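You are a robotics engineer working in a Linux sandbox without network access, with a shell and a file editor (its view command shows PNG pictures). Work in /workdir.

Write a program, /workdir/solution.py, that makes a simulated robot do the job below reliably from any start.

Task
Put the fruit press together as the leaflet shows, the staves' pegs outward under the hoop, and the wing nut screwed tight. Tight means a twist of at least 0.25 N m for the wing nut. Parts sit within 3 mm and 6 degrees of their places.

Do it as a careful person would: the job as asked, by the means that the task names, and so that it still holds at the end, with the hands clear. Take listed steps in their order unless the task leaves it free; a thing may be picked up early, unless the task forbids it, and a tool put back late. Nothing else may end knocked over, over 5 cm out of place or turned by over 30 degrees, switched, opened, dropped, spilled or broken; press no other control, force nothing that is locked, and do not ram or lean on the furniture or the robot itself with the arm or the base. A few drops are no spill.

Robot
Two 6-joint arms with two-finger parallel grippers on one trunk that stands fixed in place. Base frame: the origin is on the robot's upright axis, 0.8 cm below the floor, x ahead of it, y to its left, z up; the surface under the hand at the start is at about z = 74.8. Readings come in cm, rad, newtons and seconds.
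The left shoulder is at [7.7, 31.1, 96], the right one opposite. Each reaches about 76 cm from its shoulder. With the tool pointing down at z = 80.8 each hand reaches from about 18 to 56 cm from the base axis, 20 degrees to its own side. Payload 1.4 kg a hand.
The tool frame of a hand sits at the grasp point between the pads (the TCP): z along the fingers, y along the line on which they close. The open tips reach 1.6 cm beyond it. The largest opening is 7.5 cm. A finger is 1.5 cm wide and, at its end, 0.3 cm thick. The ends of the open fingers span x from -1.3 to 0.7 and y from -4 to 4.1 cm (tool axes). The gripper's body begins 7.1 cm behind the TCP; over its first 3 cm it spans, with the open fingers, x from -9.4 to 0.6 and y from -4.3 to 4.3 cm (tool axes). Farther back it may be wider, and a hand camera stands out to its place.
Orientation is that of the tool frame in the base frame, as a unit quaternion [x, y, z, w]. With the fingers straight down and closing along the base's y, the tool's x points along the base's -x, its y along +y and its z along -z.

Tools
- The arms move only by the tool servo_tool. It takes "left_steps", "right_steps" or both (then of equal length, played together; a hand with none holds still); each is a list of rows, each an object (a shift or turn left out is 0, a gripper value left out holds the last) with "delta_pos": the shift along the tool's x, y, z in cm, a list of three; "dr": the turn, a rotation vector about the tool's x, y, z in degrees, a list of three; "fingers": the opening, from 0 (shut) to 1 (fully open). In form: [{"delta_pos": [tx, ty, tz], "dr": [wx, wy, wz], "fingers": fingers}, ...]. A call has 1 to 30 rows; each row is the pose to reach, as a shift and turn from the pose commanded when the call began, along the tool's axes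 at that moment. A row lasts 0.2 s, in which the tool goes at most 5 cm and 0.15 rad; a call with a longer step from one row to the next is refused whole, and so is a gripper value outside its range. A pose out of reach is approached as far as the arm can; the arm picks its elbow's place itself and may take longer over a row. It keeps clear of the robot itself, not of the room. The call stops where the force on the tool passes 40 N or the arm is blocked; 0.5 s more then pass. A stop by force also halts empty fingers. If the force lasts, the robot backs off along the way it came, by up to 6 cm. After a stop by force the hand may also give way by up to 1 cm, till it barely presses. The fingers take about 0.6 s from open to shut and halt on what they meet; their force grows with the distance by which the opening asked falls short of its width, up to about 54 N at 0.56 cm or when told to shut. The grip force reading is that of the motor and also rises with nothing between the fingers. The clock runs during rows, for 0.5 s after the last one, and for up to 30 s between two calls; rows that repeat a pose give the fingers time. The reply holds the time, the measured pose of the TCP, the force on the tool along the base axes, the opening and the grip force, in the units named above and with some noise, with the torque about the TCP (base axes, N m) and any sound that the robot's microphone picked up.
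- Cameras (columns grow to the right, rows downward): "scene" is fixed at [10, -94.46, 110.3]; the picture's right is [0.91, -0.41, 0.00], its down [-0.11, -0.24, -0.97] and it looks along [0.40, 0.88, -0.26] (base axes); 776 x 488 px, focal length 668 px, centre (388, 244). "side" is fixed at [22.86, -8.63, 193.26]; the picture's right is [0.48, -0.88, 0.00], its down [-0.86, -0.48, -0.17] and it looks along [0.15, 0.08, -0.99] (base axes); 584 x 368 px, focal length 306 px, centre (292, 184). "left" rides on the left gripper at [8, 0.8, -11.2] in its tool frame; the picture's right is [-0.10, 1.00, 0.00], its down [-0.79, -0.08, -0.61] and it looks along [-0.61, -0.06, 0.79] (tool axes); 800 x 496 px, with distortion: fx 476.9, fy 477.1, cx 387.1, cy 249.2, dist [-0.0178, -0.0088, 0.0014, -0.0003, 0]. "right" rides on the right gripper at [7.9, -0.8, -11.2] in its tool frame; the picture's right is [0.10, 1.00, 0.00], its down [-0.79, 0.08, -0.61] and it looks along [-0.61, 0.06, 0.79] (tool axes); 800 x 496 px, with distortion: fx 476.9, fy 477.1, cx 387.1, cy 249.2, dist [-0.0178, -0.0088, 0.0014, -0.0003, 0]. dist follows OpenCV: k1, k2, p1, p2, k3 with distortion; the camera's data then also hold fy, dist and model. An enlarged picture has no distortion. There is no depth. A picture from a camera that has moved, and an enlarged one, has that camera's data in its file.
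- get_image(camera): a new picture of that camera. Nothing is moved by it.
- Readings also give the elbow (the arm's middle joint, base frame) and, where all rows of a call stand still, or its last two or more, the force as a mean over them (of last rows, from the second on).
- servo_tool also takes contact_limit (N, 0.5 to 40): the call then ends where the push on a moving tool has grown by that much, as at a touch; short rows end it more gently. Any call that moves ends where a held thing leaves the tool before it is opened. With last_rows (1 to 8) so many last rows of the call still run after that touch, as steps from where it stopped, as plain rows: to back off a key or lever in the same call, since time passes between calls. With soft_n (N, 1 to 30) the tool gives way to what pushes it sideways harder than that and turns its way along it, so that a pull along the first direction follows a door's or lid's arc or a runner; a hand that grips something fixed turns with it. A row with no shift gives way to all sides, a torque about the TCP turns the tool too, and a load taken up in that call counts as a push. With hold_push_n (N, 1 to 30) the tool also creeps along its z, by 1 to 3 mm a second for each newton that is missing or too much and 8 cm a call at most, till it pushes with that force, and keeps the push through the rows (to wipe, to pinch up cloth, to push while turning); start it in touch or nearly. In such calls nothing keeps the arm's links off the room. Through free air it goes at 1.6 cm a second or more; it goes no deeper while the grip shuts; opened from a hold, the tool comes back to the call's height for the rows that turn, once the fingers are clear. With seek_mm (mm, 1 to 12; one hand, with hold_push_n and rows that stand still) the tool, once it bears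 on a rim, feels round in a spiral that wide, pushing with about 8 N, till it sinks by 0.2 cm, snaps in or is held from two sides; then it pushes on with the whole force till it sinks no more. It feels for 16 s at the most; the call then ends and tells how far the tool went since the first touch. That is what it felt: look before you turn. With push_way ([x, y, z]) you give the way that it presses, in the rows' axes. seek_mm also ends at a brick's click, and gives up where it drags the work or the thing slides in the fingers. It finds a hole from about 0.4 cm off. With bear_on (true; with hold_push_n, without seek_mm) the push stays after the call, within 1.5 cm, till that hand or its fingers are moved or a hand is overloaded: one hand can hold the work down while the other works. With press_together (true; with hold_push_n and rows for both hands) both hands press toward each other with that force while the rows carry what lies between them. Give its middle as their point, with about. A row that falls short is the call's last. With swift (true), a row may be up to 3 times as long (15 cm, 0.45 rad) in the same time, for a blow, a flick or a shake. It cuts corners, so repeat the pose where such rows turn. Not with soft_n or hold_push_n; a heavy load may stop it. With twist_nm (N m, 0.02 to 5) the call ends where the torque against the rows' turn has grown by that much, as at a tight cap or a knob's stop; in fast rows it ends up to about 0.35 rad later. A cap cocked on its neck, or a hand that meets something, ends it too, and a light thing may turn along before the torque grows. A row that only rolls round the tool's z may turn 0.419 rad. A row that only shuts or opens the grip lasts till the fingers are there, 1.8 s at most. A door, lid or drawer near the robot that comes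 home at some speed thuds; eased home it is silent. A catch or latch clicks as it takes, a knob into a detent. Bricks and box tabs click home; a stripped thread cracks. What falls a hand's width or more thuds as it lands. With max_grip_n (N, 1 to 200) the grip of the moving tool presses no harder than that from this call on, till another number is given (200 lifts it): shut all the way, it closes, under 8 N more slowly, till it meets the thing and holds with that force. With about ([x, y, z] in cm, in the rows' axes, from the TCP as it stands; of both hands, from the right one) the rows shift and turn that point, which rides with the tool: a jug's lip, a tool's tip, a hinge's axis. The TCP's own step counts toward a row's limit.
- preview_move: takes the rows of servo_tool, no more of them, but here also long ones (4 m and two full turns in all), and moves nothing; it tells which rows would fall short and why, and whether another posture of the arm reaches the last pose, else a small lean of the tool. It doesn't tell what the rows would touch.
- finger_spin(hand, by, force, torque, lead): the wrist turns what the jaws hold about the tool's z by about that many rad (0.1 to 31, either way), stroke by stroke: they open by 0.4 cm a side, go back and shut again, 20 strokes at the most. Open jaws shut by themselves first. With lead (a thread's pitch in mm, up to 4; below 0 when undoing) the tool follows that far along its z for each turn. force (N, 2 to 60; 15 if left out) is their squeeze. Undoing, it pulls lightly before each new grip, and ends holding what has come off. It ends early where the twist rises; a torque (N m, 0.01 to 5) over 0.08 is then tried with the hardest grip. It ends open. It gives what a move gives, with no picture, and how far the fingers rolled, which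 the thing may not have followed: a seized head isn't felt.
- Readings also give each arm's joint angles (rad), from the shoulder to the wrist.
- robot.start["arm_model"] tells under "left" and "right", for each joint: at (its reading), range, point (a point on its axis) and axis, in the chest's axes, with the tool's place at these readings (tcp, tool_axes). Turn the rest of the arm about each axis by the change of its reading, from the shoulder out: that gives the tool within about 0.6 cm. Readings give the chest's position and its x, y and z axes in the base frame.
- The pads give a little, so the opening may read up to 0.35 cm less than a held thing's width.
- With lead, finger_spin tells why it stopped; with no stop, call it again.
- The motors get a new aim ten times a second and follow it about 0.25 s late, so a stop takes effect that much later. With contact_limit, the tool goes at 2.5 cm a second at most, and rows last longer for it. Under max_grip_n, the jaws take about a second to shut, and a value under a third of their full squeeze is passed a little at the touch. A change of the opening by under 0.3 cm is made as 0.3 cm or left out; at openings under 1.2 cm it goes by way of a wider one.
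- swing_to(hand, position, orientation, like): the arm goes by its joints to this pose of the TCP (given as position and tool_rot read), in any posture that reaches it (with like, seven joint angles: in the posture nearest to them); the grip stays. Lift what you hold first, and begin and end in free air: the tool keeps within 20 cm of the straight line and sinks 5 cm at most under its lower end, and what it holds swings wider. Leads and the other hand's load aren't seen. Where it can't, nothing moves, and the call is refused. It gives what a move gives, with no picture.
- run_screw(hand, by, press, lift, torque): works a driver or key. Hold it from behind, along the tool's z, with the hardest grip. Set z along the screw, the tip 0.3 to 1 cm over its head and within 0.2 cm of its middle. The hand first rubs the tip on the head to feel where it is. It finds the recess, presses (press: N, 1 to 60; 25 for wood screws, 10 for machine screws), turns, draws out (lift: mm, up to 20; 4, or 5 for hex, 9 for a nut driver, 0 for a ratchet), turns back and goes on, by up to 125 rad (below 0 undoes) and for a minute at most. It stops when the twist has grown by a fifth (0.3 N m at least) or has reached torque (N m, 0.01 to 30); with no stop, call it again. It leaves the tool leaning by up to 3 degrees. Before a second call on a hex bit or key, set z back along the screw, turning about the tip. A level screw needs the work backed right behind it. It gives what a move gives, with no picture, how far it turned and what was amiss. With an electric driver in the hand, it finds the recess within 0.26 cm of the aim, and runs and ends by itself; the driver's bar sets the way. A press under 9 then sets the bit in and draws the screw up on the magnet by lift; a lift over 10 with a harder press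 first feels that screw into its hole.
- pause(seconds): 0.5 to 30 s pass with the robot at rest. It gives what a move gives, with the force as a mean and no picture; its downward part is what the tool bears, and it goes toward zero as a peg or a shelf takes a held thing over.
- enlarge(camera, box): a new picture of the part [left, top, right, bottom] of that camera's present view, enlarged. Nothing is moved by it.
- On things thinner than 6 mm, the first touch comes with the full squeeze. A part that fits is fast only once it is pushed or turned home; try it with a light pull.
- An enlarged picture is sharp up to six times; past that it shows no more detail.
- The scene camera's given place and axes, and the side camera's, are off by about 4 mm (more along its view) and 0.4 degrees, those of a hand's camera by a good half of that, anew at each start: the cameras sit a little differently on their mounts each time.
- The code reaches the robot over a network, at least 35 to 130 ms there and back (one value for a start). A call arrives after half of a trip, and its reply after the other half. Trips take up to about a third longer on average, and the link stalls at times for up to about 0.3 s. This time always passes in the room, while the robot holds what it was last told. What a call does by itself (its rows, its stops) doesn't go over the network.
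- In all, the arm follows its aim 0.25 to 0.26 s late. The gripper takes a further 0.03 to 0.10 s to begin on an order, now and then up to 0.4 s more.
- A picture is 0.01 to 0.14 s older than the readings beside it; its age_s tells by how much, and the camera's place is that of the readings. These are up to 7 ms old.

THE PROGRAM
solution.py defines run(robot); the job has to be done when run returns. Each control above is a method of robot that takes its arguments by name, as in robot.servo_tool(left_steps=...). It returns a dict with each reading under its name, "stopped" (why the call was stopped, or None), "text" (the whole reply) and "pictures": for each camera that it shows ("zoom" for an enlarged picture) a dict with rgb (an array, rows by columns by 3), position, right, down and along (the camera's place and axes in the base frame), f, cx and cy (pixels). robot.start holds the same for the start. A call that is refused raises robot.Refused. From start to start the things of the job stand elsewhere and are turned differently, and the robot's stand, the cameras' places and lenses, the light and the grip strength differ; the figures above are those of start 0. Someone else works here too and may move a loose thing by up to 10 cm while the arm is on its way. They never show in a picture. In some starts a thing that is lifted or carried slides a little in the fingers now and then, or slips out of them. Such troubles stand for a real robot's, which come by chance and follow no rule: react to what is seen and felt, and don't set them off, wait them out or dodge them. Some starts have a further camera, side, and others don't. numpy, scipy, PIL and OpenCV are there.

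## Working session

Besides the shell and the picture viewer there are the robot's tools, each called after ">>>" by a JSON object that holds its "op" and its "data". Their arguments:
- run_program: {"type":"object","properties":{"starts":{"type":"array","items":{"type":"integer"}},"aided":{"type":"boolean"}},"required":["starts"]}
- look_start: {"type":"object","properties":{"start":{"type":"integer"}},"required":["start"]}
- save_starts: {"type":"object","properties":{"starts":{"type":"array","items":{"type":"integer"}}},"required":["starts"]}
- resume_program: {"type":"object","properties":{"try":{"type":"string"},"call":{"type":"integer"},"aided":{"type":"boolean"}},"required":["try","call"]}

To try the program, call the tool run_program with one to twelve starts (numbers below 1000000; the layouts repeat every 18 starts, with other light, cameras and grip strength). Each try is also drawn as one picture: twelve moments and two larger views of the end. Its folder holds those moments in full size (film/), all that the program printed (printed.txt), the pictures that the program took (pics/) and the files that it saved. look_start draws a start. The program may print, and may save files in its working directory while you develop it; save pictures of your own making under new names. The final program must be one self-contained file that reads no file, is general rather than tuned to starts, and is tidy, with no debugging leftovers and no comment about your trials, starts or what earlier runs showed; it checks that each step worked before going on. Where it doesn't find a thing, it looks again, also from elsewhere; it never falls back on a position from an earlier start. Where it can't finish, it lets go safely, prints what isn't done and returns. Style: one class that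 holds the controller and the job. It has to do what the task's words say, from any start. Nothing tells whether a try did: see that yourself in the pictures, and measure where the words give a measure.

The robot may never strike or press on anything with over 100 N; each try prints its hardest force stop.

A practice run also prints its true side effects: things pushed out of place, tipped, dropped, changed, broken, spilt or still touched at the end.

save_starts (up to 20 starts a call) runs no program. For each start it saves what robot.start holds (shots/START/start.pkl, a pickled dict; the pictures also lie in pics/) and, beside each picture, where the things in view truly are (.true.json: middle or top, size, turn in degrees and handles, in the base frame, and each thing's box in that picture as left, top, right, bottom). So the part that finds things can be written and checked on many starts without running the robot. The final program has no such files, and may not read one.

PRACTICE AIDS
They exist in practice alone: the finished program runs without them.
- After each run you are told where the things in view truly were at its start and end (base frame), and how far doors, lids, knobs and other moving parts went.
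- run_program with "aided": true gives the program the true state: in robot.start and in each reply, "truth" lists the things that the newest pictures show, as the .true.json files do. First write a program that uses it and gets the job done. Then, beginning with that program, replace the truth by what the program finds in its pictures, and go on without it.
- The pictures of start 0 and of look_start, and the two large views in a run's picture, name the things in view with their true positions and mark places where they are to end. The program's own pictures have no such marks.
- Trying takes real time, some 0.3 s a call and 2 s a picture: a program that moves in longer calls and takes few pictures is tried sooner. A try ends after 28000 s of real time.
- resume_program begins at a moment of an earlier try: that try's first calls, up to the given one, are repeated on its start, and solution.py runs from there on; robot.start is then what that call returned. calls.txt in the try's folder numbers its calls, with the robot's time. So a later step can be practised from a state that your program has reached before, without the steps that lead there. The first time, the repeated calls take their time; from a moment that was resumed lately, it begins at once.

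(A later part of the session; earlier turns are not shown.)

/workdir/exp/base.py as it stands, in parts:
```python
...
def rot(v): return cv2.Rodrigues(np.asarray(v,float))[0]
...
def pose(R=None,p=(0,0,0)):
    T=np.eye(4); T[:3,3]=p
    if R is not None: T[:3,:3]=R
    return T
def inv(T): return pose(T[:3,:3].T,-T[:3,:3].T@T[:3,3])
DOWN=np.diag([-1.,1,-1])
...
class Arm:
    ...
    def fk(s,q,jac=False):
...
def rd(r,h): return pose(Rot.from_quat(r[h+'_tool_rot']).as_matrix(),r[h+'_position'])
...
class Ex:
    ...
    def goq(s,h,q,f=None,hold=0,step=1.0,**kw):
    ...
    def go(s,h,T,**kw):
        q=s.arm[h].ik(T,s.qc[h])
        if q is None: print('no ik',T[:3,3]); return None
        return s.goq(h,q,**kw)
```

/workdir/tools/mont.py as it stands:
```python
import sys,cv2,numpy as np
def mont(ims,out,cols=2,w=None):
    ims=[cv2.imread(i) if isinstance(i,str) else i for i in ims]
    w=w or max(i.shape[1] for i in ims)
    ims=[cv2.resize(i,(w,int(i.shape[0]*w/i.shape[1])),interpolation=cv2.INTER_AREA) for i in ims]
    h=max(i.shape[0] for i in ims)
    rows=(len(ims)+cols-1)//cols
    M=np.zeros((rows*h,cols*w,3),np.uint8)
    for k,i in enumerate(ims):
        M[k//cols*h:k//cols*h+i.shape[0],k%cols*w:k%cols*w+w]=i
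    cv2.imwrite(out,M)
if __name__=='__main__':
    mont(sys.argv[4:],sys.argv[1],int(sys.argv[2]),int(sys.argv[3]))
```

>>> {"op": "run_program", "data": {"starts": [0,4]}}

```text
start 0: the program ran to its end; ended at 120 s after 142 calls; force stops 0; side effects: none; picture: runs/004_start0/film.png
truly, at the start (base frame, cm): press pan middle [45.4, -2.7, 82.3], turned 3.0 degrees; oak stave middle [47.9, 25.9, 79.8], turned -79.0 degrees; oak stave middle [32.5, 25.3, 79.8], turned -13.0 degrees; oak stave middle [67.3, 15.9, 79.8], turned 139.0 degrees; oak stave middle [56.7, 14.4, 79.8], turned 73.0 degrees; oak stave middle [31.4, 13.0, 79.8], turned -87.0 degrees; oak stave middle [43.1, 31.0, 80.2], turned -87.0 degrees; oak stave middle [34.9, 47.2, 79.8], turned -78.0 degrees; oak stave middle [44.2, 46.2, 79.8], turned -19.0 degrees; steel hoop middle [71.3, 30.6, 75.6], turned -83.0 degrees; half plate middle [38.7, -21.2, 76.7], turned 130.0 degrees; beech block middle [77.1, -32.5, 76.8], turned 91.0 degrees; half plate middle [34.0, -38.0, 76.7], turned 112.0 degrees; beech block middle [46.3, -34.9, 76.8], turned 174.0 degrees; drilled block middle [51.2, -22.6, 76.6], turned 41.0 degrees; iron disc middle [64.3, -45.9, 75.4], turned 90.0 degrees
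truly, at the end (base frame, cm): press pan middle [45.4, -2.7, 82.3], turned 3.0 degrees; oak stave middle [47.9, 25.9, 79.8], turned -79.0 degrees; oak stave middle [32.5, 25.3, 79.8], turned -13.0 degrees; oak stave middle [67.3, 15.9, 79.8], turned 139.0 degrees; oak stave middle [56.7, 14.4, 79.8], turned 73.0 degrees; oak stave middle [31.4, 13.0, 79.8], turned -87.0 degrees; oak stave middle [43.1, 31.0, 80.2], turned -87.0 degrees; oak stave middle [34.9, 47.2, 79.8], turned -78.0 degrees; oak stave middle [44.2, 46.2, 79.8], turned -19.0 degrees; steel hoop middle [71.3, 30.6, 75.6], turned -83.0 degrees; half plate middle [38.7, -21.2, 76.7], turned 130.0 degrees; beech block middle [77.1, -32.5, 76.8], turned 91.0 degrees; half plate middle [34.0, -38.0, 76.7], turned 112.0 degrees; beech block middle [46.3, -34.9, 76.8], turned 174.0 degrees; drilled block middle [51.2, -22.6, 76.6], turned 41.0 degrees; iron disc middle [64.3, -45.9, 75.4], turned 90.0 degrees
 -0.106 -0.843] fkerr [-0.027 -0.006  0.001] F [0.1, -1.3, -0.1] [0.09, -0.04, 0.03]
j5 1 t 109.4 dq [ -7.276 -24.131  65.216 -72.632  -1.864 -19.263] dp [ 0.375 -0.139 -0.835] fkerr [-0.027 -0.012  0.005] F [2.4, 0.1, 0.1] [0.1, -0.04, 0.05]
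j5 -1 t 110.1 dq [ -7.276 -24.131  65.216 -72.632  -1.864  -4.263] dp [ 0.376 -0.066 -0.853] fkerr [-0.027 -0.006 -0.004] F [-0.1, -0.2, -0.4] [0.11, -0.05, 0.01]
j5 -1 t 110.9 dq [ -7.276 -24.131  65.216 -72.632  -1.864   7.737] dp [ 0.387 -0.024 -0.851] fkerr [-0.017 -0.016  0.006] F [1.3, -0.3, -0.4] [0.1, 0.0, -0.03]
j5 -1 t 111.7 dq [ -7.276 -26.131  67.216 -72.632  -1.864  16.737] dp [ 0.386  0.008 -0.849] fkerr [ 0.018 -0.002 -0.019] F [4.6, 2.9, 1.1] [0.03, -0.01, -0.07]
j5 -1 t 112.5 dq [ -7.276 -24.131  65.216 -71.632  -1.864  15.737] dp [ 0.356  0.    -0.858] fkerr [-0.026 -0.014 -0.   ] F [-0.7, -1.4, -1.9] [0.11, -0.05, -0.1]
j5 -1 t 113.2 dq [ -7.276 -26.131  67.216 -72.632  -1.864  17.737] dp [ 0.394  0.012 -0.856] fkerr [ 0.029 -0.002 -0.023] F [4.8, 1.7, 0.9] [0.06, 0.01, -0.06]
j5 -1 t 114.0 dq [ -7.276 -24.131  65.216 -71.632  -1.864  15.737] dp [ 0.362  0.004 -0.874] fkerr [-0.017 -0.01  -0.015] F [2.8, 0.6, -0.1] [0.06, -0.04, -0.04]
j5 -1 t 114.8 dq [ -7.276 -26.131  67.216 -72.632  -1.864  15.737] dp [ 0.369  0.007 -0.862] fkerr [ 0.007  0.001 -0.029] F [5.5, 1.6, 1.6] [0.09, 0.0, -0.05]
j5 1 t 115.5 dq [ -7.276 -26.131  67.216 -72.632  -1.864   3.737] dp [ 0.372 -0.046 -0.864] fkerr [ 0.007  0.001 -0.039] F [4.7, 1.6, 1.0] [0.05, 0.01, -0.03]
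j5 1 t 116.3 dq [ -7.276 -26.131  67.216 -72.632  -1.864  -8.263] dp [ 0.374 -0.098 -0.856] fkerr [ 0.007  0.001 -0.039] F [3.9, 3.1, 0.8] [0.06, -0.04, 0.03]
j5 1 t 117.0 dq [ -7.276 -24.131  65.216 -71.632  -1.864 -17.263] dp [ 0.376 -0.14  -0.848] fkerr [-0.008 -0.01  -0.01 ] F [3.2, 1.1, 0.5] [0.06, -0.02, 0.03]
j5 1 t 117.8 dq [ -7.276 -26.131  67.216 -72.632  -1.864 -15.263] dp [ 0.376 -0.122 -0.849] fkerr [ 0.009  0.007 -0.039] F [5.2, 2.8, 1.5] [0.08, 0.02, 0.05]
j5 1 t 118.6 dq [ -7.276 -24.131  65.216 -71.632  -1.864 -15.263] dp [ 0.387 -0.124 -0.831] fkerr [ 0.004 -0.004  0.005] F [4.2, 1.9, 1.4] [0.04, 0.01, 0.06]
j5 1 t 119.3 dq [ -7.276 -26.131  67.216 -72.632  -1.864 -14.263] dp [ 0.386 -0.126 -0.833] fkerr [ 0.019 -0.002 -0.023] F [5.0, 2.2, 2.2] [0.06, 0.06, 0.03]
j5 1 t 120.1 dq [ -7.276 -24.131  65.216 -71.632  -1.864 -16.263] dp [ 0.385 -0.139 -0.835] fkerr [ 0.003 -0.014 -0.001] F [3.6, 1.3, 0.3] [0.04, -0.05, 0.05]
1799017714.7657163

start 4: the program ran to its end; ended at 124 s after 142 calls; force stops 0; side effects: none; picture: runs/004_start4/film.png
truly, at the start (base frame, cm): press pan middle [41.9, -4.9, 82.0], turned 95.0 degrees; oak stave middle [34.8, 41.6, 79.5], turned -97.0 degrees; oak stave middle [25.1, 29.7, 79.5], turned -154.0 degrees; oak stave middle [23.4, 14.6, 79.5], turned -34.0 degrees; oak stave middle [26.1, -11.1, 79.5], turned -28.0 degrees; oak stave middle [58.1, 14.4, 79.5], turned 161.0 degrees; oak stave middle [62.2, -4.1, 79.5], turned -56.0 degrees; oak stave middle [24.8, 1.7, 79.5], turned -80.0 degrees; oak stave middle [23.8, 20.4, 79.5], turned -83.0 degrees; steel hoop middle [50.9, 30.6, 75.3], turned 140.0 degrees; half plate middle [31.5, -34.8, 76.3], turned 106.0 degrees; beech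 block middle [60.2, -16.1, 76.5], turned -69.0 degrees; half plate middle [41.2, -52.5, 76.3], turned 121.0 degrees; beech block middle [36.7, -19.9, 76.5], turned -121.0 degrees; drilled block middle [47.4, -20.7, 76.3], turned 148.0 degrees; iron disc middle [25.4, -23.1, 75.1], turned -179.0 degrees
truly, at the end (base frame, cm): press pan middle [41.9, -4.9, 82.0], turned 95.0 degrees; oak stave middle [34.8, 41.6, 79.5], turned -97.0 degrees; oak stave middle [25.1, 29.7, 79.5], turned -154.0 degrees; oak stave middle [23.4, 14.6, 79.5], turned -34.0 degrees; oak stave middle [26.1, -11.1, 79.5], turned -28.0 degrees; oak stave middle [58.1, 14.4, 79.5], turned 161.0 degrees; oak stave middle [62.2, -4.1, 79.5], turned -56.0 degrees; oak stave middle [24.8, 1.7, 79.5], turned -80.0 degrees; oak stave middle [23.8, 20.4, 79.5], turned -83.0 degrees; steel hoop middle [50.9, 30.6, 75.3], turned 140.0 degrees; half plate middle [31.5, -34.8, 76.3], turned 106.0 degrees; beech block middle [60.2, -16.1, 76.5], turned -69.0 degrees; half plate middle [41.2, -52.5, 76.3], turned 121.0 degrees; beech block middle [36.7, -19.9, 76.5], turned -121.0 degrees; drilled block middle [47.4, -20.7, 76.3], turned 148.0 degrees; iron disc middle [25.4, -23.1, 75.1], turned -179.0 degrees
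516  0.264 -0.463] fkerr [-0.018  0.013 -0.012] F [1.1, -0.6, 0.2] [0.13, -0.03, 0.08]
j5 1 t 112.8 dq [ -7.145 -28.939  53.481 -74.244 -17.719 -19.191] dp [ 0.505  0.281 -0.464] fkerr [-0.029  0.022 -0.015] F [0.5, -1.0, -0.5] [0.12, -0.06, 0.07]
j5 -1 t 113.7 dq [ -7.145 -26.939  53.481 -74.244 -17.719  -7.191] dp [ 0.516  0.334 -0.473] fkerr [-0.017  0.023  0.056] F [0.6, -0.9, 0.1] [0.11, 0.01, 0.0]
j5 -1 t 114.5 dq [ -7.145 -28.939  53.481 -74.244 -17.719   4.809] dp [ 0.527  0.376 -0.481] fkerr [-0.009  0.012 -0.015] F [0.0, -0.8, 0.4] [0.1, -0.02, 0.01]
j5 -1 t 115.3 dq [ -7.145 -28.939  53.481 -74.244 -15.719  14.809] dp [ 0.537  0.398 -0.489] fkerr [-0.015  0.02  -0.014] F [1.9, 0.4, 1.1] [0.1, -0.03, -0.02]
j5 -1 t 116.1 dq [ -7.145 -26.939  52.481 -72.244 -15.719  15.809] dp [ 0.496  0.37  -0.478] fkerr [-0.03   0.001  0.039] F [-1.1, -0.6, -0.2] [0.09, 0.0, -0.05]
j5 -1 t 116.9 dq [ -7.145 -26.939  52.481 -71.244 -15.719  17.809] dp [ 0.464  0.362 -0.466] fkerr [-0.04  -0.003  0.047] F [-1.1, -0.2, 0.0] [0.1, -0.03, -0.07]
j5 -1 t 117.7 dq [ -7.145 -28.939  55.481 -72.244 -15.719  17.809] dp [ 0.472  0.354 -0.494] fkerr [0.004 0.008 0.013] F [4.9, 1.7, 0.9] [0.12, 0.02, -0.06]
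j5 -1 t 118.5 dq [ -7.145 -26.939  52.481 -69.244 -15.719  20.809] dp [ 0.44   0.356 -0.482] fkerr [-0.02   0.002  0.023] F [-1.0, -0.8, -0.8] [0.07, -0.06, -0.09]
j5 1 t 119.3 dq [ -7.145 -28.939  55.481 -71.244 -15.719   6.809] dp [ 0.442  0.294 -0.484] fkerr [-0.006  0.008  0.01 ] F [3.2, 1.6, 1.2] [0.06, -0.01, -0.05]
j5 1 t 120.1 dq [ -7.145 -28.939  53.481 -69.244 -13.719  -5.191] dp [ 0.444  0.242 -0.476] fkerr [-0.02   0.039 -0.038] F [2.0, 1.4, 0.0] [0.13, -0.02, 0.0]
j5 1 t 120.9 dq [ -7.145 -28.939  53.481 -71.244 -15.719 -15.191] dp [ 0.446  0.2   -0.468] fkerr [-0.044 -0.012 -0.026] F [2.6, 0.6, 0.6] [0.1, 0.02, 0.02]
j5 1 t 121.7 dq [ -7.145 -26.939  52.481 -69.244 -15.719 -17.191] dp [ 0.447  0.198 -0.459] fkerr [-0.019  0.008  0.018] F [-0.8, -1.2, -1.3] [0.12, 0.0, 0.1]
j5 1 t 122.5 dq [ -7.145 -28.939  53.481 -71.244 -12.719 -15.191] dp [ 0.457  0.176 -0.471] fkerr [-0.057  0.007 -0.03 ] F [1.3, -0.2, 1.0] [0.07, 0.0, 0.07]
j5 1 t 123.3 dq [ -7.145 -28.939  53.481 -71.244 -13.719 -16.191] dp [ 0.486  0.174 -0.463] fkerr [-0.02  -0.006 -0.025] F [1.1, 2.0, 0.1] [0.03, -0.02, 0.04]
j5 1 t 124.1 dq [ -7.145 -28.939  53.481 -71.244 -13.719 -19.191] dp [ 0.485  0.161 -0.454] fkerr [-0.02  -0.005 -0.02 ] F [2.4, 0.4, 0.4] [0.05, 0.02, 0.08]
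1799017718.1274285
```

```bash
cd /workdir; head -1 runs/004_start4/printed.txt; head -62 runs/004_start0/printed.txt | cut -c1-420|grep -v real| sed 's/fkerr.*F/F/'; grep real runs/004_start0/printed.txt | head -3;  grep '^j[0-3] ' runs/004_start0/printed.txt | sed 's/t [0-9.]* //; s/fkerr.*//; s/\.[0-9][0-9][0-9]\(.*\]\) dp/\1 dp/' | awk '{$1=$1};1' | sed -n '1,14p;22,35p;43,56p;64,77p'
```

```text
/workdir/runs/004_start4 ['.link', 'solution.py', 'printed.txt', 'pics'] 2 True 1799017657.8694222
/workdir/runs/004_start0 ['.link', 'solution.py', 'printed.txt', 'pics'] 2 True 1799017656.7232683
still t 1.0 dq [ 0.48  0.    0.8  -1.39  0.11  0.36] dp [0.02 0.02 0.01] F [-0.6, 0.6, -0.5] [-0.03, 0.02, 0.0]
t: 1.0
left_position: [26.93, 45.99, 98.3]
left_tool_rot: [-0.007, 1.0, 0.001, -0.005]
left_contact_force: [-0.1, -0.1, 0.1]
left_mean force: [-0.09, 0.05, 0.26]
left_moment: [0.02, -0.04, 0.0]
left_width: 7.49
left_grasp_force: 0.1
left_joint angles: [-0.56, 0.112, 0.0, 1.696, 1.34, 1.578, -0.546]
left_elbow: [10.21, 32.6, 122.18]
right_position: [31.34, -11.81, 98.64]
right_tool_rot: [-0.008, 1.0, 0.003, 0.007]
right_contact_force: [-0.6, 0.6, -0.5]
right_mean force: [-0.07, 0.17, 0.11]
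right_moment: [-0.03, 0.02, 0.0]
right_width: 7.49
right_grasp_force: 0.0
right_joint angles: [0.552, 0.281, 0.0, 1.477, 1.368, 1.573, 0.536]
right_elbow: [13.91, -25.11, 121.4]
right joints allow a turn about the tool's z of: [1.571, -2.793]
chest position: [-0.01, 0.02, 96.0]
chest axes: [[1.0, 0.0, 0.0], [0.0, 1.0, 0.0], [0.0, 0.0, 1.0]]
dict_keys(['stopped', 'text', 't', 'left_position', 'left_tool_rot', 'left_contact_force', 'left_mean force', 'left_moment', 'left_width', 'left_grasp_force', 'left_joint angles', 'left_elbow', 'right_position', 'right_tool_rot', 'right_contact_force', 'right_mean force', 'right_moment', 'right_width', 'right_grasp_force', 'right_joint angles', 'right_elbow', "right joints allow a turn about the tool's z of", 'chest 
[35, -20, 97] t 2.1 dq [  3.983  -9.601 -18.836  27.892   5.135  26.996] dp [-0.2   0.06  0.77] F [1.3, 0.7, 1.6] [-0.04, 0.06, -0.08]
   pause t 3.7 dq [  1.983  -9.601 -16.836  22.892   5.135   8.996] dp [-0.17 -0.04  0.71] F [2.1, 1.2, 2.7] [-0.06, 0.1, -0.05]
no ik [ 45. -20.  97.]
[45, -20, 97] t 3.7 dq [  1.983  -9.601 -16.836  22.892   5.135   8.996] dp [-0.17 -0.04  0.71] F [2.1, 1.2, 2.7] [-0.06, 0.1, -0.05]
   pause t 5.3 dq [  1.983  -9.601 -16.836  22.892   5.135   8.996] dp [-0.17 -0.04  0.7 ] F [1.7, 1.9, 3.0] [-0.04, 0.11, -0.07]
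[45, -30, 97] t 6.6 dq [  1.878 -30.016  38.017 -45.544   9.134  25.892] dp [0.3  0.03 0.14] F [-8.2, 0.8, -3.8] [0.03, -0.05, -0.09]
   pause t 8.2 dq [ -0.122 -30.016  33.017 -27.544   9.134   9.892] dp [-0.04 -0.11  0.32] F [-9.5, 1.2, -3.9] [-0.06, -0.09, -0.07]
[35, -30, 97] t 9.4 dq [  1.874  18.649 -12.796  43.604   9.134   8.888] dp [-0.72 -0.08  0.  ] F [4.0, -0.5, 1.9] [-0.09, 0.09, -0.02]
   pause t 10.9 dq [ 1.874 18.649 -9.796 17.604  9.134  8.888] dp [-0.14 -0.09 -0.23] F [5.2, 0.8, 1.7] [-0.09, 0.12, -0.03]
[35, -30, 90] t 11.9 dq [  1.874 -18.87  -10.789  49.117   9.134   8.888] dp [-0.74 -0.07  0.92] F [0.1, -0.2, 1.9] [-0.08, 0.1, -0.04]
   pause t 13.4 dq [  1.874 -18.87   -8.789  19.117   9.134   8.888] dp [-0.04 -0.04  0.8 ] F [0.3, -0.6, 2.2] [-0.05, 0.07, -0.03]
[45, -30, 90] t 14.6 dq [  1.878 -24.544  26.659 -47.658   9.134   9.892] dp [ 0.61 -0.05  0.11] F [-7.3, 0.3, -2.4] [-0.04, -0.06, -0.06]
   pause t 16.2 dq [  1.878 -24.544  23.659 -25.658   9.134   9.892] dp [ 0.07 -0.02  0.27] F [-8.4, 0.7, -2.5] [-0.03, -0.09, -0.03]
[45, -30, 97] t 17.1 dq [  1.878 -26.017  16.02  -53.546   9.134   8.892] dp [ 0.99 -0.04  0.46] F [-8.2, 0.8, -2.9] [-0.07, -0.14, -0.06]
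   pause t 18.7 dq [  1.878 -23.017  16.02  -22.546   9.134   9.892] dp [ 0.23 -0.04  0.44] F [-9.0, 0.1, -3.1] [-0.07, -0.1, -0.07]
[40, -10, 97] t 20.3 dq [ -4.276 -24.131  11.216 -20.632   3.136 -37.263] dp [ 0.32 -0.2   0.56] F [-5.3, -2.5, -1.9] [-0.04, -0.16, 0.08]
   pause t 21.8 dq [ -2.276 -24.131  11.216 -20.632   3.136 -16.263] dp [ 0.26 -0.05  0.56] F [-5.4, -3.4, -1.8] [0.03, -0.13, 0.08]
j0 1 t 22.6 dq [ -4.276 -24.131  11.216 -20.632   3.136 -11.263] dp [ 0.331 -0.144  0.57 ] F [-6.6, -4.1, -3.3] [0.03, -0.12, 0.07]
j0 1 t 23.4 dq [ -9.276 -24.131  11.216 -18.632   3.136 -11.263] dp [ 0.402 -0.327  0.57 ] F [-7.0, -5.3, -3.2] [0.07, -0.08, 0.1]
j0 1 t 24.1 dq [ -8.276 -24.131  11.216 -18.632   3.136  -7.263] dp [ 0.375 -0.249  0.57 ] F [-5.1, -2.9, -2.5] [0.06, -0.09, 0.08]
j0 1 t 24.9 dq [ -7.276 -24.131  13.216 -20.632   3.136  -7.263] dp [ 0.38 -0.24  0.56] F [-2.8, -2.7, -1.7] [-0.01, -0.05, 0.01]
j0 1 t 25.7 dq [ -9.276 -24.131  11.216 -20.632   3.136  -7.263] dp [ 0.385 -0.261  0.55 ] F [-4.4, -3.6, -2.1] [0.04, -0.04, 0.07]
j0 1 t 26.4 dq [ -8.276 -24.131  13.216 -20.632   3.136  -7.263] dp [ 0.372 -0.221  0.57 ] F [-3.3, -3.4, -1.1] [0.03, -0.04, 0.03]
j0 1 t 27.2 dq [-11.276 -24.131  13.216 -20.632   3.136  -7.263] dp [ 0.44 -0.3   0.56] F [-4.6, -3.6, -1.8] [0.05, -0.09, 0.05]
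j0 -1 t 28.0 dq [ -5.276 -24.131  11.216 -18.632   3.136  -7.263] dp [ 0.302 -0.131  0.57 ] F [-6.5, -4.5, -2.9] [0.04, -0.09, 0.02]
j0 -1 t 28.7 dq [ -0.276 -24.131  11.216 -20.632   3.136  -7.263] dp [0.195 0.009 0.55 ] F [-5.8, -3.4, -1.9] [0.03, -0.07, 0.03]
j0 -1 t 29.6 dq [  3.724 -24.131  11.216 -18.632   3.136  -7.263] dp [0.12 0.13 0.55] F [-7.0, -4.0, -2.9] [0.06, -0.03, 0.05]
j0 -1 t 30.4 dq [  7.724 -24.131  11.216 -18.632   2.136  -7.263] dp [0.025 0.301 0.55 ] F [-3.9, -1.6, -0.6] [0.03, -0.04, 0.04]
j0 -1 t 31.1 dq [ 11.724 -24.131  11.216 -20.632   2.136  -7.263] dp [-0.018  0.443  0.57 ] F [-2.6, -0.3, 0.0] [0.02, -0.04, 0.04]
   real 0.5405595302581787
   real 0.009763240814208984
   real 0.7728772163391113
j0 1 dq [ -4 -24.131 11.216 -20.632 3.136 -11.263] dp [ 0.331 -0.144 0.57 ]
j0 1 dq [ -9 -24.131 11.216 -18.632 3.136 -11.263] dp [ 0.402 -0.327 0.57 ]
j0 1 dq [ -8 -24.131 11.216 -18.632 3.136 -7.263] dp [ 0.375 -0.249 0.57 ]
j0 1 dq [ -7 -24.131 13.216 -20.632 3.136 -7.263] dp [ 0.38 -0.24 0.56]
j0 1 dq [ -9 -24.131 11.216 -20.632 3.136 -7.263] dp [ 0.385 -0.261 0.55 ]
j0 1 dq [ -8 -24.131 13.216 -20.632 3.136 -7.263] dp [ 0.372 -0.221 0.57 ]
j0 1 dq [-11 -24.131 13.216 -20.632 3.136 -7.263] dp [ 0.44 -0.3 0.56]
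j0 -1 dq [ -5 -24.131 11.216 -18.632 3.136 -7.263] dp [ 0.302 -0.131 0.57 ]
j0 -1 dq [ -0 -24.131 11.216 -20.632 3.136 -7.263] dp [0.195 0.009 0.55 ]
j0 -1 dq [ 3 -24.131 11.216 -18.632 3.136 -7.263] dp [0.12 0.13 0.55]
j0 -1 dq [ 7 -24.131 11.216 -18.632 2.136 -7.263] dp [0.025 0.301 0.55 ]
j0 -1 dq [ 11 -24.131 11.216 -20.632 2.136 -7.263] dp [-0.018 0.443 0.57 ]
j0 -1 dq [ 12 -24.131 11.216 -16.632 3.136 -7.263] dp [-0.069 0.416 0.56 ]
j0 -1 dq [ 11 -22.131 11.216 -16.632 3.136 -7.263] dp [-0.05 0.41 0.56]
j1 1 dq [ -9 -28.131 11.216 -18.632 2.136 -7.263] dp [ 0.335 -0.273 0.704]
j1 1 dq [ -9 -29.131 13.216 -18.632 2.136 -7.263] dp [ 0.342 -0.265 0.789]
j1 1 dq [ -9 -24.131 13.216 -18.632 2.136 -7.263] dp [ 0.349 -0.266 0.573]
j1 1 dq [ -9 -25.131 13.216 -16.632 2.136 -7.263] dp [ 0.338 -0.287 0.638]
j1 1 dq [ -9 -31.131 13.216 -18.632 2.136 -7.263] dp [ 0.358 -0.267 0.852]
j1 1 dq [ -9 -23.131 13.216 -14.632 3.136 -7.263] dp [ 0.33 -0.276 0.537]
j1 1 dq [ -7 -29.131 13.216 -16.632 3.136 -7.263] dp [ 0.362 -0.254 0.751]
j1 -1 dq [ -9 -23.131 13.216 -14.632 3.136 -7.263] dp [ 0.33 -0.276 0.537]
j1 -1 dq [ -9 -17.131 11.216 -14.632 2.136 -7.263] dp [ 0.308 -0.277 0.322]
j1 -1 dq [ -9 -11.131 13.216 -16.632 2.136 -7.263] dp [ 0.328 -0.267 0.118]
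j1 -1 dq [ -9 -5.131 11.216 -14.632 2.136 -7.263] dp [ 0.309 -0.286 -0.107]
j1 -1 dq [ -9 -1.131 13.216 -16.632 3.136 -7.263] dp [ 0.352 -0.265 -0.311]
j1 -1 dq [ -9 4.869 11.216 -14.632 3.136 -7.263] dp [ 0.315 -0.293 -0.506]
j1 -1 dq [ -9 10.869 11.216 -14.632 2.136 -7.263] dp [ 0.33 -0.28 -0.72]
j2 1 dq [ -9 -29.131 7.216 -16.632 2.136 -7.263] dp [ 0.419 -0.203 0.881]
j2 1 dq [ -7 -29.131 1.216 -14.632 3.136 -7.263] dp [ 0.516 -0.151 1.001]
j2 1 dq [ -7 -29.131 3.216 -16.632 3.136 -7.263] dp [ 0.485 -0.169 0.929]
j2 1 dq [ -7 -29.131 -2.784 -16.632 3.136 -7.263] dp [ 0.573 -0.116 1.047]
j2 1 dq [ -7 -22.131 -8.784 -14.632 3.136 -7.263] dp [ 0.643 -0.063 0.904]
j2 1 dq [ -7 -22.131 -3.784 -16.632 3.136 -7.263] dp [ 0.603 -0.08 0.811]
j2 1 dq [ -7 -22.131 -9.784 -14.632 3.136 -7.263] dp [ 0.703 -0.026 0.927]
j2 -1 dq [ -7 -22.131 -3.784 -14.632 3.136 -7.263] dp [ 0.573 -0.09 0.811]
j2 -1 dq [ -7 -22.131 2.216 -16.632 3.136 -7.263] dp [ 0.493 -0.143 0.694]
j2 -1 dq [ -7 -22.131 8.216 -14.632 3.136 -7.263] dp [ 0.363 -0.226 0.587]
j2 -1 dq [ -7 -22.131 14.216 -14.632 2.136 -7.263] dp [ 0.265 -0.279 0.469]
j2 -1 dq [ -7 -22.131 20.216 -16.632 2.136 -7.263] dp [ 0.176 -0.321 0.361]
j2 -1 dq [ -7 -22.131 24.216 -14.632 2.136 -7.263] dp [ 0.079 -0.383 0.271]
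j2 -1 dq [ -7 -22.131 18.216 -14.632 2.136 -7.263] dp [ 0.172 -0.334 0.381]
j3 1 dq [ -7 -22.131 -6.784 -25.632 3.136 -7.263] dp [0.838 0.045 0.824]
j3 1 dq [ -7 -22.131 -4.784 -32.632 3.136 -7.263] dp [0.963 0.075 0.728]
j3 1 dq [ -7 -22.131 9.216 -38.632 3.136 -7.263] dp [0.817 0.046 0.409]
j3 1 dq [ -7 -22.131 13.216 -43.632 3.136 -7.263] dp [0.86 0.066 0.326]
j3 1 dq [ -7 -24.131 18.216 -55.632 3.136 -7.263] dp [0.972 0.165 0.13 ]
j3 1 dq [ -7 -24.131 46.216 -67.632 3.136 -7.263] dp [ 0.713 -0.007 -0.479]
j3 1 dq [ -7 -24.131 49.216 -78.632 3.136 -7.263] dp [ 0.863 0.082 -0.592]
j3 -1 dq [ -7 -24.131 47.216 -62.632 3.136 -7.263] dp [ 0.553 -0.067 -0.479]
j3 -1 dq [ -7 -22.131 46.216 -48.632 3.136 -7.263] dp [ 0.332 -0.205 -0.37 ]
j3 -1 dq [ -7 -22.131 46.216 -36.632 3.136 -7.263] dp [ 0.1 -0.324 -0.284]
j3 -1 dq [ -7 -22.131 46.216 -26.632 3.136 -7.263] dp [-0.093 -0.474 -0.211]
j3 -1 dq [ -7 -22.131 46.216 -16.632 3.136 -7.263] dp [-0.307 -0.595 -0.142]
j3 -1 dq [ -7 -22.131 46.216 -7.632 3.136 -7.263] dp [-0.482 -0.675 -0.106]
j3 -1 dq [ -7 -24.131 46.216 -9.632 3.136 -7.263] dp [-0.457 -0.676 -0.113]
```

```bash
cd /workdir; cat > exp/e2.py <<'E'
def proj(c,p):
    d=np.array(p)-c['position']; z=d@c['along']
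    return np.array([c['cx']+c['f']*(d@c['right'])/z,c['cy']+c['f']*(d@c['down'])/z]),z
def zoom(robot,cam,p,size):
    c=robot.start['pictures'][cam]; H,W=c['rgb'].shape[:2]
    uv,z=proj(c,p); hh=max(H/12,size/2*c['f']/z); hw=hh*W/H
    u=np.clip(uv[0],hw,W-hw); v=np.clip(uv[1],hh,H-hh)
    return robot.enlarge(camera=cam,box=[int(u-hw),int(v-hh),int(u+hw),int(v+hh)])
def run(robot):
    e=Ex(robot); T=robot.start['truth']; log=[]
    pan=[t for t in T if t['name']=='press pan'][0]; z0=pan['foot_top_z'][0]; pc=np.array(pan['centre'][:2]+[z0+4])
    park={'left':np.array([-1.0,-.3,1.95,1.3,1.57,0]),'right':np.array([-1.0,-.3,1.95,1.3,1.57,0])}
    for h in park: e.goq(h,park[h])
    t=time.time()
    for th in T:
        if th['name']=='oak stave' and th['centre'][1]>10: continue
        r=zoom(robot,'scene',th['centre'],max(th['size'])*.9); log.append((th['name'],r))
        if th['name'] in('press pan','steel hoop','half plate'):
            r=zoom(robot,'side',th['centre'],max(th['size'])*1.1); log.append((th['name'],r))
    print(len(log),time.time()-t)
    rng=np.random.default_rng(1)
    for h in('right','left'):
        a=e.arm[h]; c=robot.start['pictures'][h]
        X=inv(rd(robot.start,h))@pose(np.array([c['right'],c['down'],c['along']]).T,c['position'])
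        qs=[]
        while len(qs)<24:
            q=rng.uniform([-.3,-.3,.5,.3,.8,-2],[1.3,1.2,2.2,1.5,2.35,2])
            F=a.fk(q); C=F@X; p=(inv(C)@np.r_[pc,1])[:3]
            if not(z0+20<F[2,3]<z0+30) or F[2,2]>-.55 or F[0,3]>58 or F[0,3]<20 or C[2,3]<z0+24: continue
            if p[2]<10 or p[2]>48 or abs(p[0]/p[2])>.55 or not -.35<p[1]/p[2]<-.0: continue
            qs.append(q)
        cur=e.qc[h]
        while qs:
            k=int(np.argmin([np.abs(q-cur).max() for q in qs])); cur=qs.pop(k)
            m=(cur+e.qc[h])/2
            while a.fk(m)[2,3]<z0+23: m[1]-=.05
            e.goq(h,m); e.goq(h,cur,hold=3)
            log.append((h,robot.get_image(camera=h)))
        e.goq(h,park[h])
    print(time.time()-t)
    pickle.dump((robot.start,log),open('log.pkl','wb'))
    if pc[0]<36:
        h='right'; R=rot([0,0,np.pi/2])@DOWN
        p=np.array([pc[0]-9.3,pc[1],z0+3.6])
        for z in (20,10,5,0): e.go(h,pose(R,p+[0,0,z]),f=.45,hold=2)
        robot.get_image(camera=h); zoom(robot,'scene',p+[0,0,5],15)
        e.go(h,pose(R,p),f=0,hold=4); print(e.r['right_width'],e.r['right_position'])
        robot.get_image(camera=h); zoom(robot,'scene',p+[0,0,5],15)
        for k in range(1,8):
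            e.go(h,pose(R,p+[-k,0,0])); print(e.r['right_width'],e.r['right_position'],e.r['right_contact_force'])
        e.go(h,pose(R,p+[-7,0,0]),f=.45,hold=3)
        for z in (5,10,20): e.go(h,pose(R,p+[-7,0,z]))
E
cat exp/base.py exp/e2.py > solution.py
```

```text
(no output)
```

>>> {"op": "run_program", "data": {"starts": [10,4,9], "aided": true}}

```text
start 10: the program ran to its end; ended at 188 s after 185 calls; force stops 0; side effects: none; picture: runs/005_start10/film.png
truly, at the start (base frame, cm): press pan middle [34.2, -2.6, 81.0], turned -177.0 degrees; oak stave middle [28.2, 44.9, 78.5], turned 176.0 degrees; oak stave middle [45.2, 44.3, 78.5], turned 104.0 degrees; oak stave middle [47.4, 5.9, 78.5], turned -52.0 degrees; oak stave middle [24.1, 24.8, 78.5], turned 8.0 degrees; oak stave middle [37.5, 49.9, 78.5], turned 98.0 degrees; oak stave middle [60.2, 7.3, 78.5], turned -53.0 degrees; oak stave middle [25.1, 37.5, 78.5], turned 72.0 degrees; oak stave middle [21.2, 30.1, 78.5], turned -128.0 degrees; steel hoop middle [50.9, 22.8, 74.3], turned -102.0 degrees; half plate middle [33.8, -28.8, 75.3], turned -33.0 degrees; beech block middle [54.9, -15.3, 75.5], turned -20.0 degrees; half plate middle [33.5, -42.5, 75.3], turned -40.0 degrees; beech block middle [54.5, -5.8, 75.5], turned -53.0 degrees; drilled block middle [41.0, -18.5, 75.3], turned 19.0 degrees; iron disc middle [52.6, -30.8, 74.1], turned -91.0 degrees
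truly, at the end (base frame, cm): press pan middle [34.2, -2.6, 81.0], turned -177.0 degrees; oak stave middle [28.2, 44.9, 78.5], turned 176.0 degrees; oak stave middle [45.2, 44.3, 78.5], turned 104.0 degrees; oak stave middle [47.4, 5.9, 78.5], turned -52.0 degrees; oak stave middle [24.1, 24.8, 78.5], turned 8.0 degrees; oak stave middle [37.5, 49.9, 78.5], turned 98.0 degrees; oak stave middle [60.2, 7.3, 78.5], turned -53.0 degrees; oak stave middle [25.1, 37.5, 78.5], turned 72.0 degrees; oak stave middle [21.2, 30.1, 78.5], turned -128.0 degrees; steel hoop middle [50.9, 22.8, 74.3], turned -102.0 degrees; half plate middle [33.8, -28.8, 75.3], turned -33.0 degrees; beech block middle [54.9, -15.3, 75.5], turned -20.0 degrees; half plate middle [33.5, -42.5, 75.3], turned -40.0 degrees; beech block middle [54.5, -5.8, 75.5], turned -53.0 degrees; drilled block middle [41.0, -18.5, 75.3], turned 19.0 degrees; iron disc middle [52.6, -30.8, 74.1], turned -91.0 degrees
14 5.3740150928497314
115.15934157371521
0.54 [24.03, -2.56, 78.05]
0.54 [23.82, -2.41, 78.07] [0.9, 3.9, 7.1]
0.54 [23.65, -2.3, 78.1] [4.8, 5.1, 8.7]
0.54 [23.5, -2.21, 78.12] [7.5, 4.8, 6.8]
0.58 [23.35, -2.14, 78.13] [9.1, 2.6, 6.0]
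0.61 [23.33, -2.14, 78.13] [10.0, 3.4, 6.7]
0.61 [23.33, -2.14, 78.13] [9.3, 4.2, 5.9]
0.61 [23.33, -2.14, 78.13] [10.2, 3.9, 6.1]

start 4: the program ran to its end; ended at 175 s after 165 calls; force stops 0; side effects: none; picture: runs/005_start4/film.png
truly, at the start (base frame, cm): press pan middle [41.9, -4.9, 82.0], turned 95.0 degrees; oak stave middle [34.8, 41.6, 79.5], turned -97.0 degrees; oak stave middle [25.1, 29.7, 79.5], turned -154.0 degrees; oak stave middle [23.4, 14.6, 79.5], turned -34.0 degrees; oak stave middle [26.1, -11.1, 79.5], turned -28.0 degrees; oak stave middle [58.1, 14.4, 79.5], turned 161.0 degrees; oak stave middle [62.2, -4.1, 79.5], turned -56.0 degrees; oak stave middle [24.8, 1.7, 79.5], turned -80.0 degrees; oak stave middle [23.8, 20.4, 79.5], turned -83.0 degrees; steel hoop middle [50.9, 30.6, 75.3], turned 140.0 degrees; half plate middle [31.5, -34.8, 76.3], turned 106.0 degrees; beech block middle [60.2, -16.1, 76.5], turned -69.0 degrees; half plate middle [41.2, -52.5, 76.3], turned 121.0 degrees; beech block middle [36.7, -19.9, 76.5], turned -121.0 degrees; drilled block middle [47.4, -20.7, 76.3], turned 148.0 degrees; iron disc middle [25.4, -23.1, 75.1], turned -179.0 degrees
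truly, at the end (base frame, cm): press pan middle [41.9, -4.9, 82.0], turned 95.0 degrees; oak stave middle [34.8, 41.6, 79.5], turned -97.0 degrees; oak stave middle [25.1, 29.7, 79.5], turned -154.0 degrees; oak stave middle [23.4, 14.6, 79.5], turned -34.0 degrees; oak stave middle [26.1, -11.1, 79.5], turned -28.0 degrees; oak stave middle [58.1, 14.4, 79.5], turned 161.0 degrees; oak stave middle [62.2, -4.1, 79.5], turned -56.0 degrees; oak stave middle [24.8, 1.7, 79.5], turned -80.0 degrees; oak stave middle [23.8, 20.4, 79.5], turned -83.0 degrees; steel hoop middle [50.9, 30.6, 75.3], turned 140.0 degrees; half plate middle [31.5, -34.8, 76.3], turned 106.0 degrees; beech block middle [60.2, -16.1, 76.5], turned -69.0 degrees; half plate middle [41.2, -52.5, 76.3], turned 121.0 degrees; beech block middle [36.7, -19.9, 76.5], turned -121.0 degrees; drilled block middle [47.4, -20.7, 76.3], turned 148.0 degrees; iron disc middle [25.4, -23.1, 75.1], turned -179.0 degrees
15 6.058659315109253
118.0309591293335

start 9: the program ran to its end; ended at 176 s after 164 calls; force stops 0; side effects: none; picture: runs/005_start9/film.png
truly, at the start (base frame, cm): press pan middle [47.6, -7.5, 82.2], turned -82.0 degrees; oak stave middle [27.6, 2.1, 79.7], turned 81.0 degrees; oak stave middle [56.0, 7.6, 79.7], turned -1.0 degrees; oak stave middle [57.5, 18.6, 79.7], turned 90.0 degrees; oak stave middle [47.9, 15.2, 79.7], turned 88.0 degrees; oak stave middle [40.2, 43.4, 79.7], turned -146.0 degrees; oak stave middle [25.0, 36.6, 79.7], turned -161.0 degrees; oak stave middle [26.7, 8.5, 79.7], turned 37.0 degrees; oak stave middle [41.0, 37.8, 79.7], turned -36.0 degrees; steel hoop middle [54.0, 33.9, 75.5], turned 101.0 degrees; half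 plate middle [31.4, -28.4, 76.5], turned 107.0 degrees; beech block middle [40.1, -30.7, 76.7], turned 170.0 degrees; half plate middle [43.3, -50.5, 76.5], turned -45.0 degrees; beech block middle [29.1, -10.6, 76.7], turned -161.0 degrees; drilled block middle [51.4, -24.3, 76.5], turned 180.0 degrees; iron disc middle [56.9, -33.3, 75.3], turned 15.0 degrees
truly, at the end (base frame, cm): press pan middle [47.6, -7.5, 82.2], turned -82.0 degrees; oak stave middle [27.6, 2.1, 79.7], turned 81.0 degrees; oak stave middle [56.0, 7.6, 79.7], turned -1.0 degrees; oak stave middle [57.5, 18.6, 79.7], turned 90.0 degrees; oak stave middle [47.9, 15.2, 79.7], turned 88.0 degrees; oak stave middle [40.2, 43.4, 79.7], turned -146.0 degrees; oak stave middle [25.0, 36.6, 79.7], turned -161.0 degrees; oak stave middle [26.7, 8.5, 79.7], turned 37.0 degrees; oak stave middle [41.0, 37.8, 79.7], turned -36.0 degrees; steel hoop middle [54.0, 33.9, 75.5], turned 101.0 degrees; half plate middle [31.4, -28.4, 76.5], turned 107.0 degrees; beech block middle [40.1, -30.7, 76.7], turned 170.0 degrees; half plate middle [43.3, -50.5, 76.5], turned -45.0 degrees; beech block middle [29.1, -10.6, 76.7], turned -161.0 degrees; drilled block middle [51.4, -24.3, 76.5], turned 180.0 degrees; iron disc middle [56.9, -33.3, 75.3], turned 15.0 degrees
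15 5.917059421539307
117.67519211769104
```

```bash
cd /workdir; ls runs/005_start10/pics/*.png | xargs -n1 basename | tr '\n' ' '; P=runs/005_start10/pics; python3 tools/mont.py tmp/a.jpg 3 640 $(ls $P/*zoom.png | sed -n '1,2p;5,9p;11,14p;16p')
```

```text
000_left.png 000_right.png 000_scene.png 000_side.png 003_zoom.png 004_zoom.png 005_zoom.png 006_zoom.png 007_zoom.png 008_zoom.png 009_zoom.png 010_zoom.png 012_zoom.png 013_zoom.png 014_zoom.png 015_zoom.png 016_zoom.png 017_zoom.png 020_right.png 024_right.png 027_right.png 031_right.png 034_right.png 038_right.png 041_right.png 045_right.png 048_right.png 051_right.png 055_right.png 059_right.png 062_right.png 066_right.png 069_right.png 073_right.png 076_right.png 080_right.png 083_right.png 087_right.png 090_right.png 094_right.png 097_right.png 101_right.png 107_left.png 111_left.png 114_left.png 118_left.png 121_left.png 125_left.png 129_left.png 132_left.png 135_left.png 139_left.png 142_left.png 146_left.png 149_left.png 153_left.png 156_left.png 160_left.png 163_left.png 166_left.png 170_left.png 173_left.png 176_left.png 180_left.png 183_left.png 186_left.png 196_right.png 197_zoom.png 199_right.png 200_zoom.png 
```

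View /workdir/tmp/a.jpg

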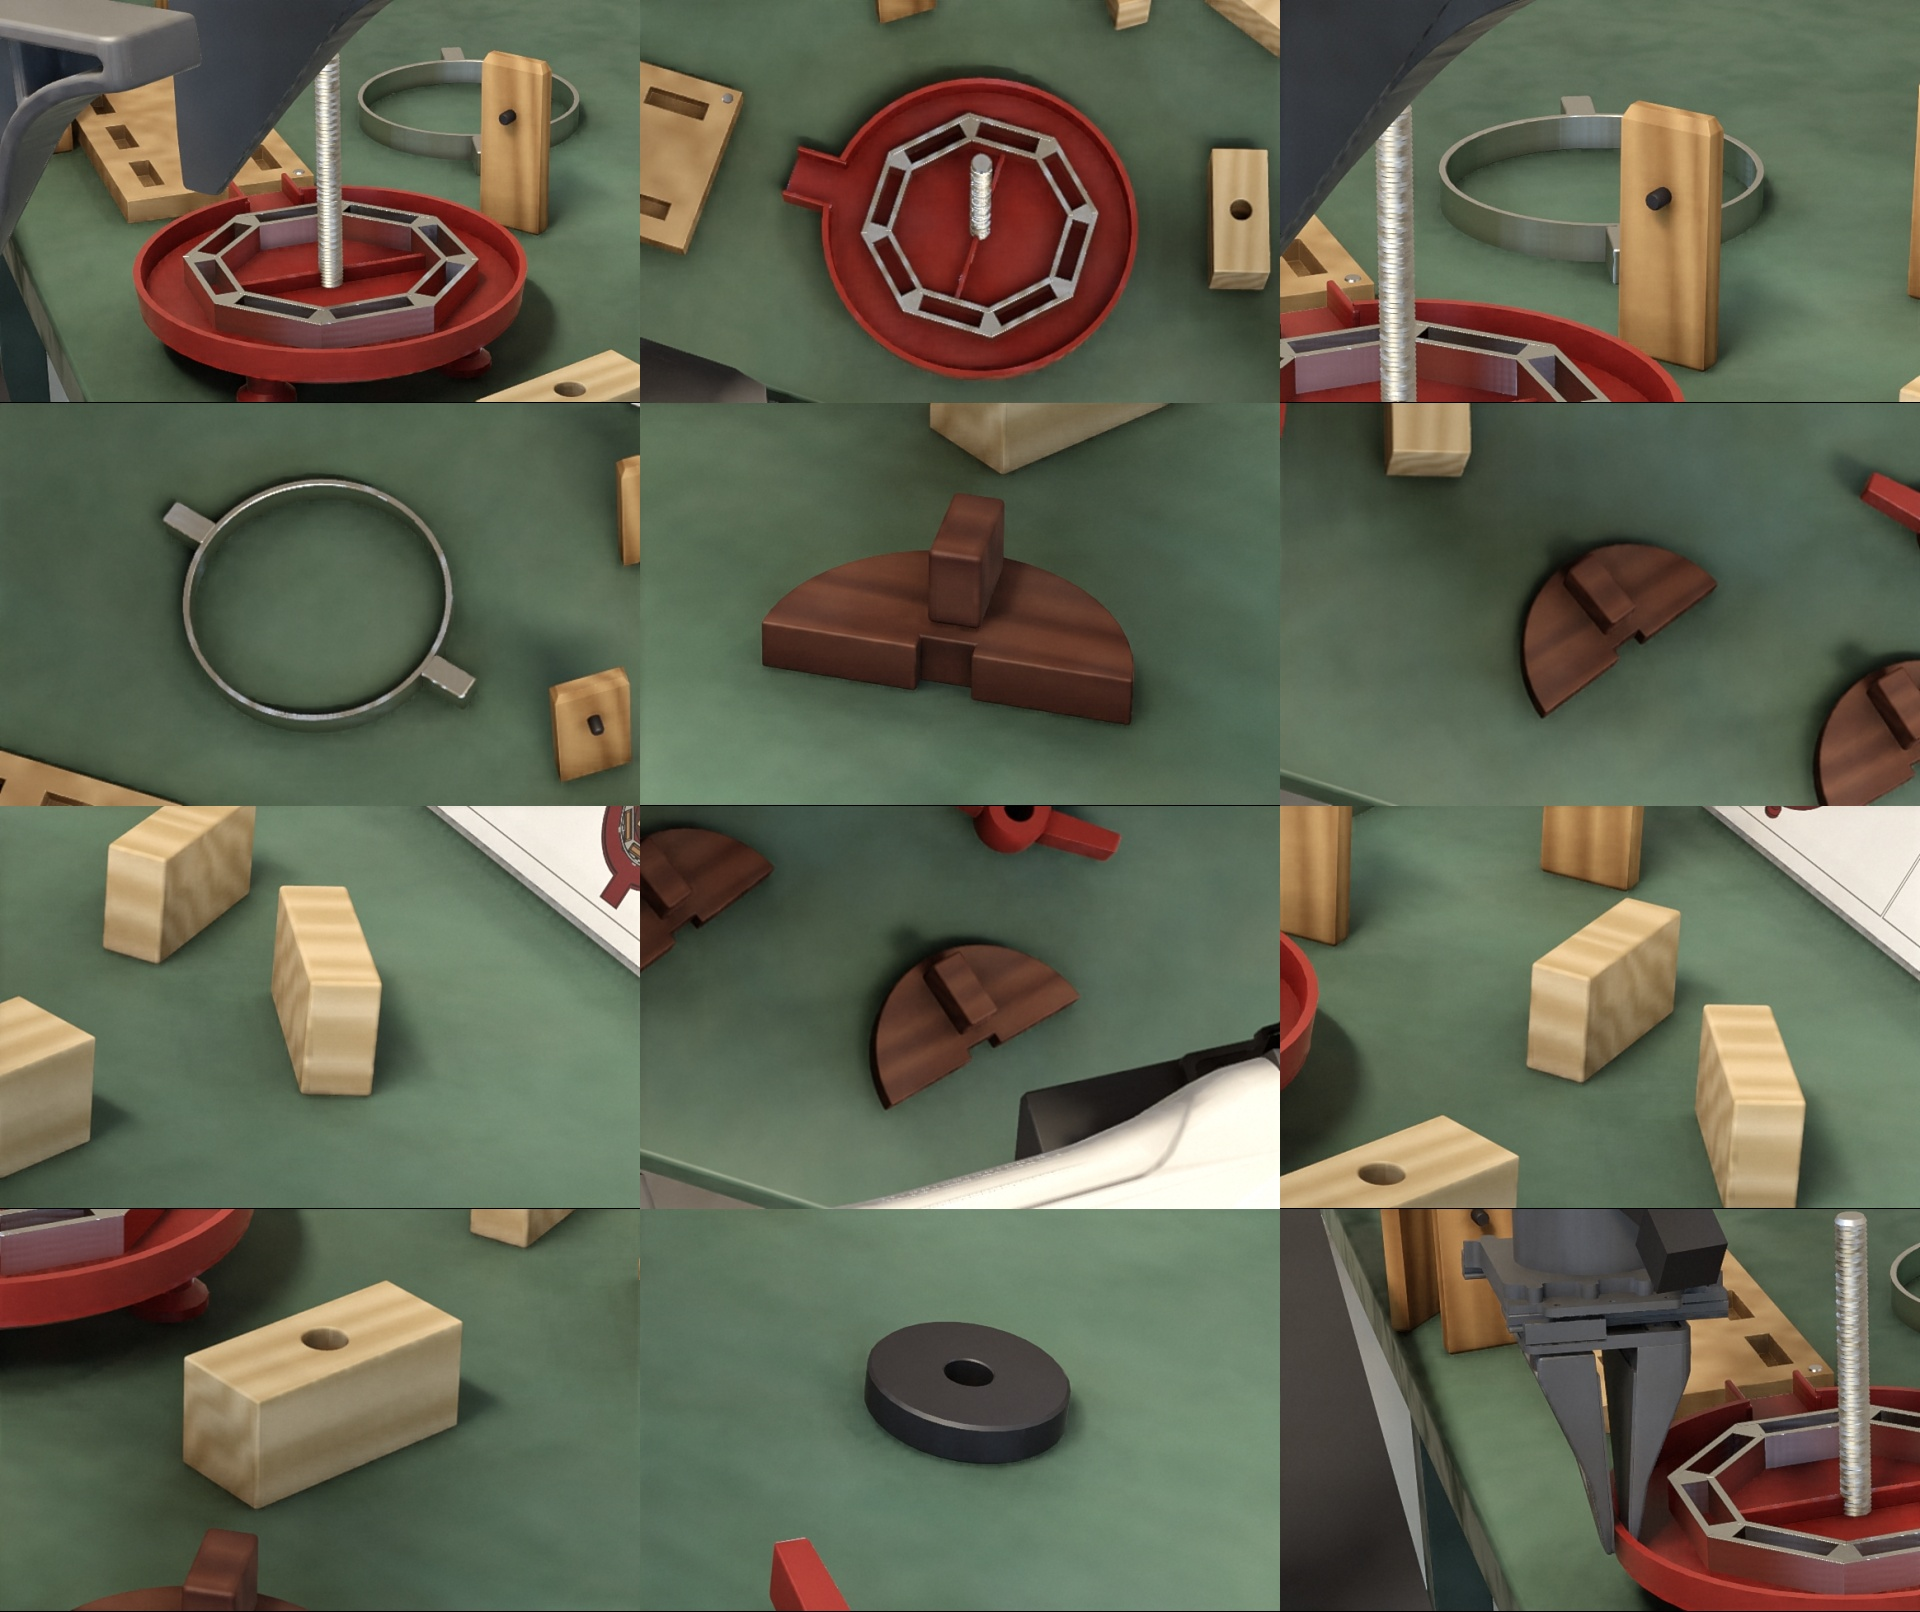

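```bash
cd /workdir; tail -16 runs/005_start10/calls.txt | head -7; cat > exp/e3.py <<'E'
def run(robot):
    h='right'; r=robot.start
    def show(r,tag):
        print(tag,r['stopped'],r[h+'_position'],r[h+'_contact_force'],r[h+'_width'],r[h+'_grasp_force'])
        g=robot.get_image(camera='scene'); print([t for t in g['truth'] if t['name']=='press pan'])
    show(r,'start')
    R=rd(r,h)[:3,:3]
    for way,n in(([-1,0,0],18),([-1,0,0],28),([0,0,1],18)):
        r=robot.servo_tool(right_steps=[{}]*15,hold_push_n=n,push_way=(R.T@way).tolist()); show(r,str(way)); print(r['text'][-400:])
E
cat exp/base.py exp/e3.py > solution.py
```

```text
170 175.8 s get_image
171 175.8 s enlarge
172 177.6 s servo_tool
173 177.6 s get_image
174 177.7 s enlarge
175 178.4 s servo_tool
176 179.2 s servo_tool
```

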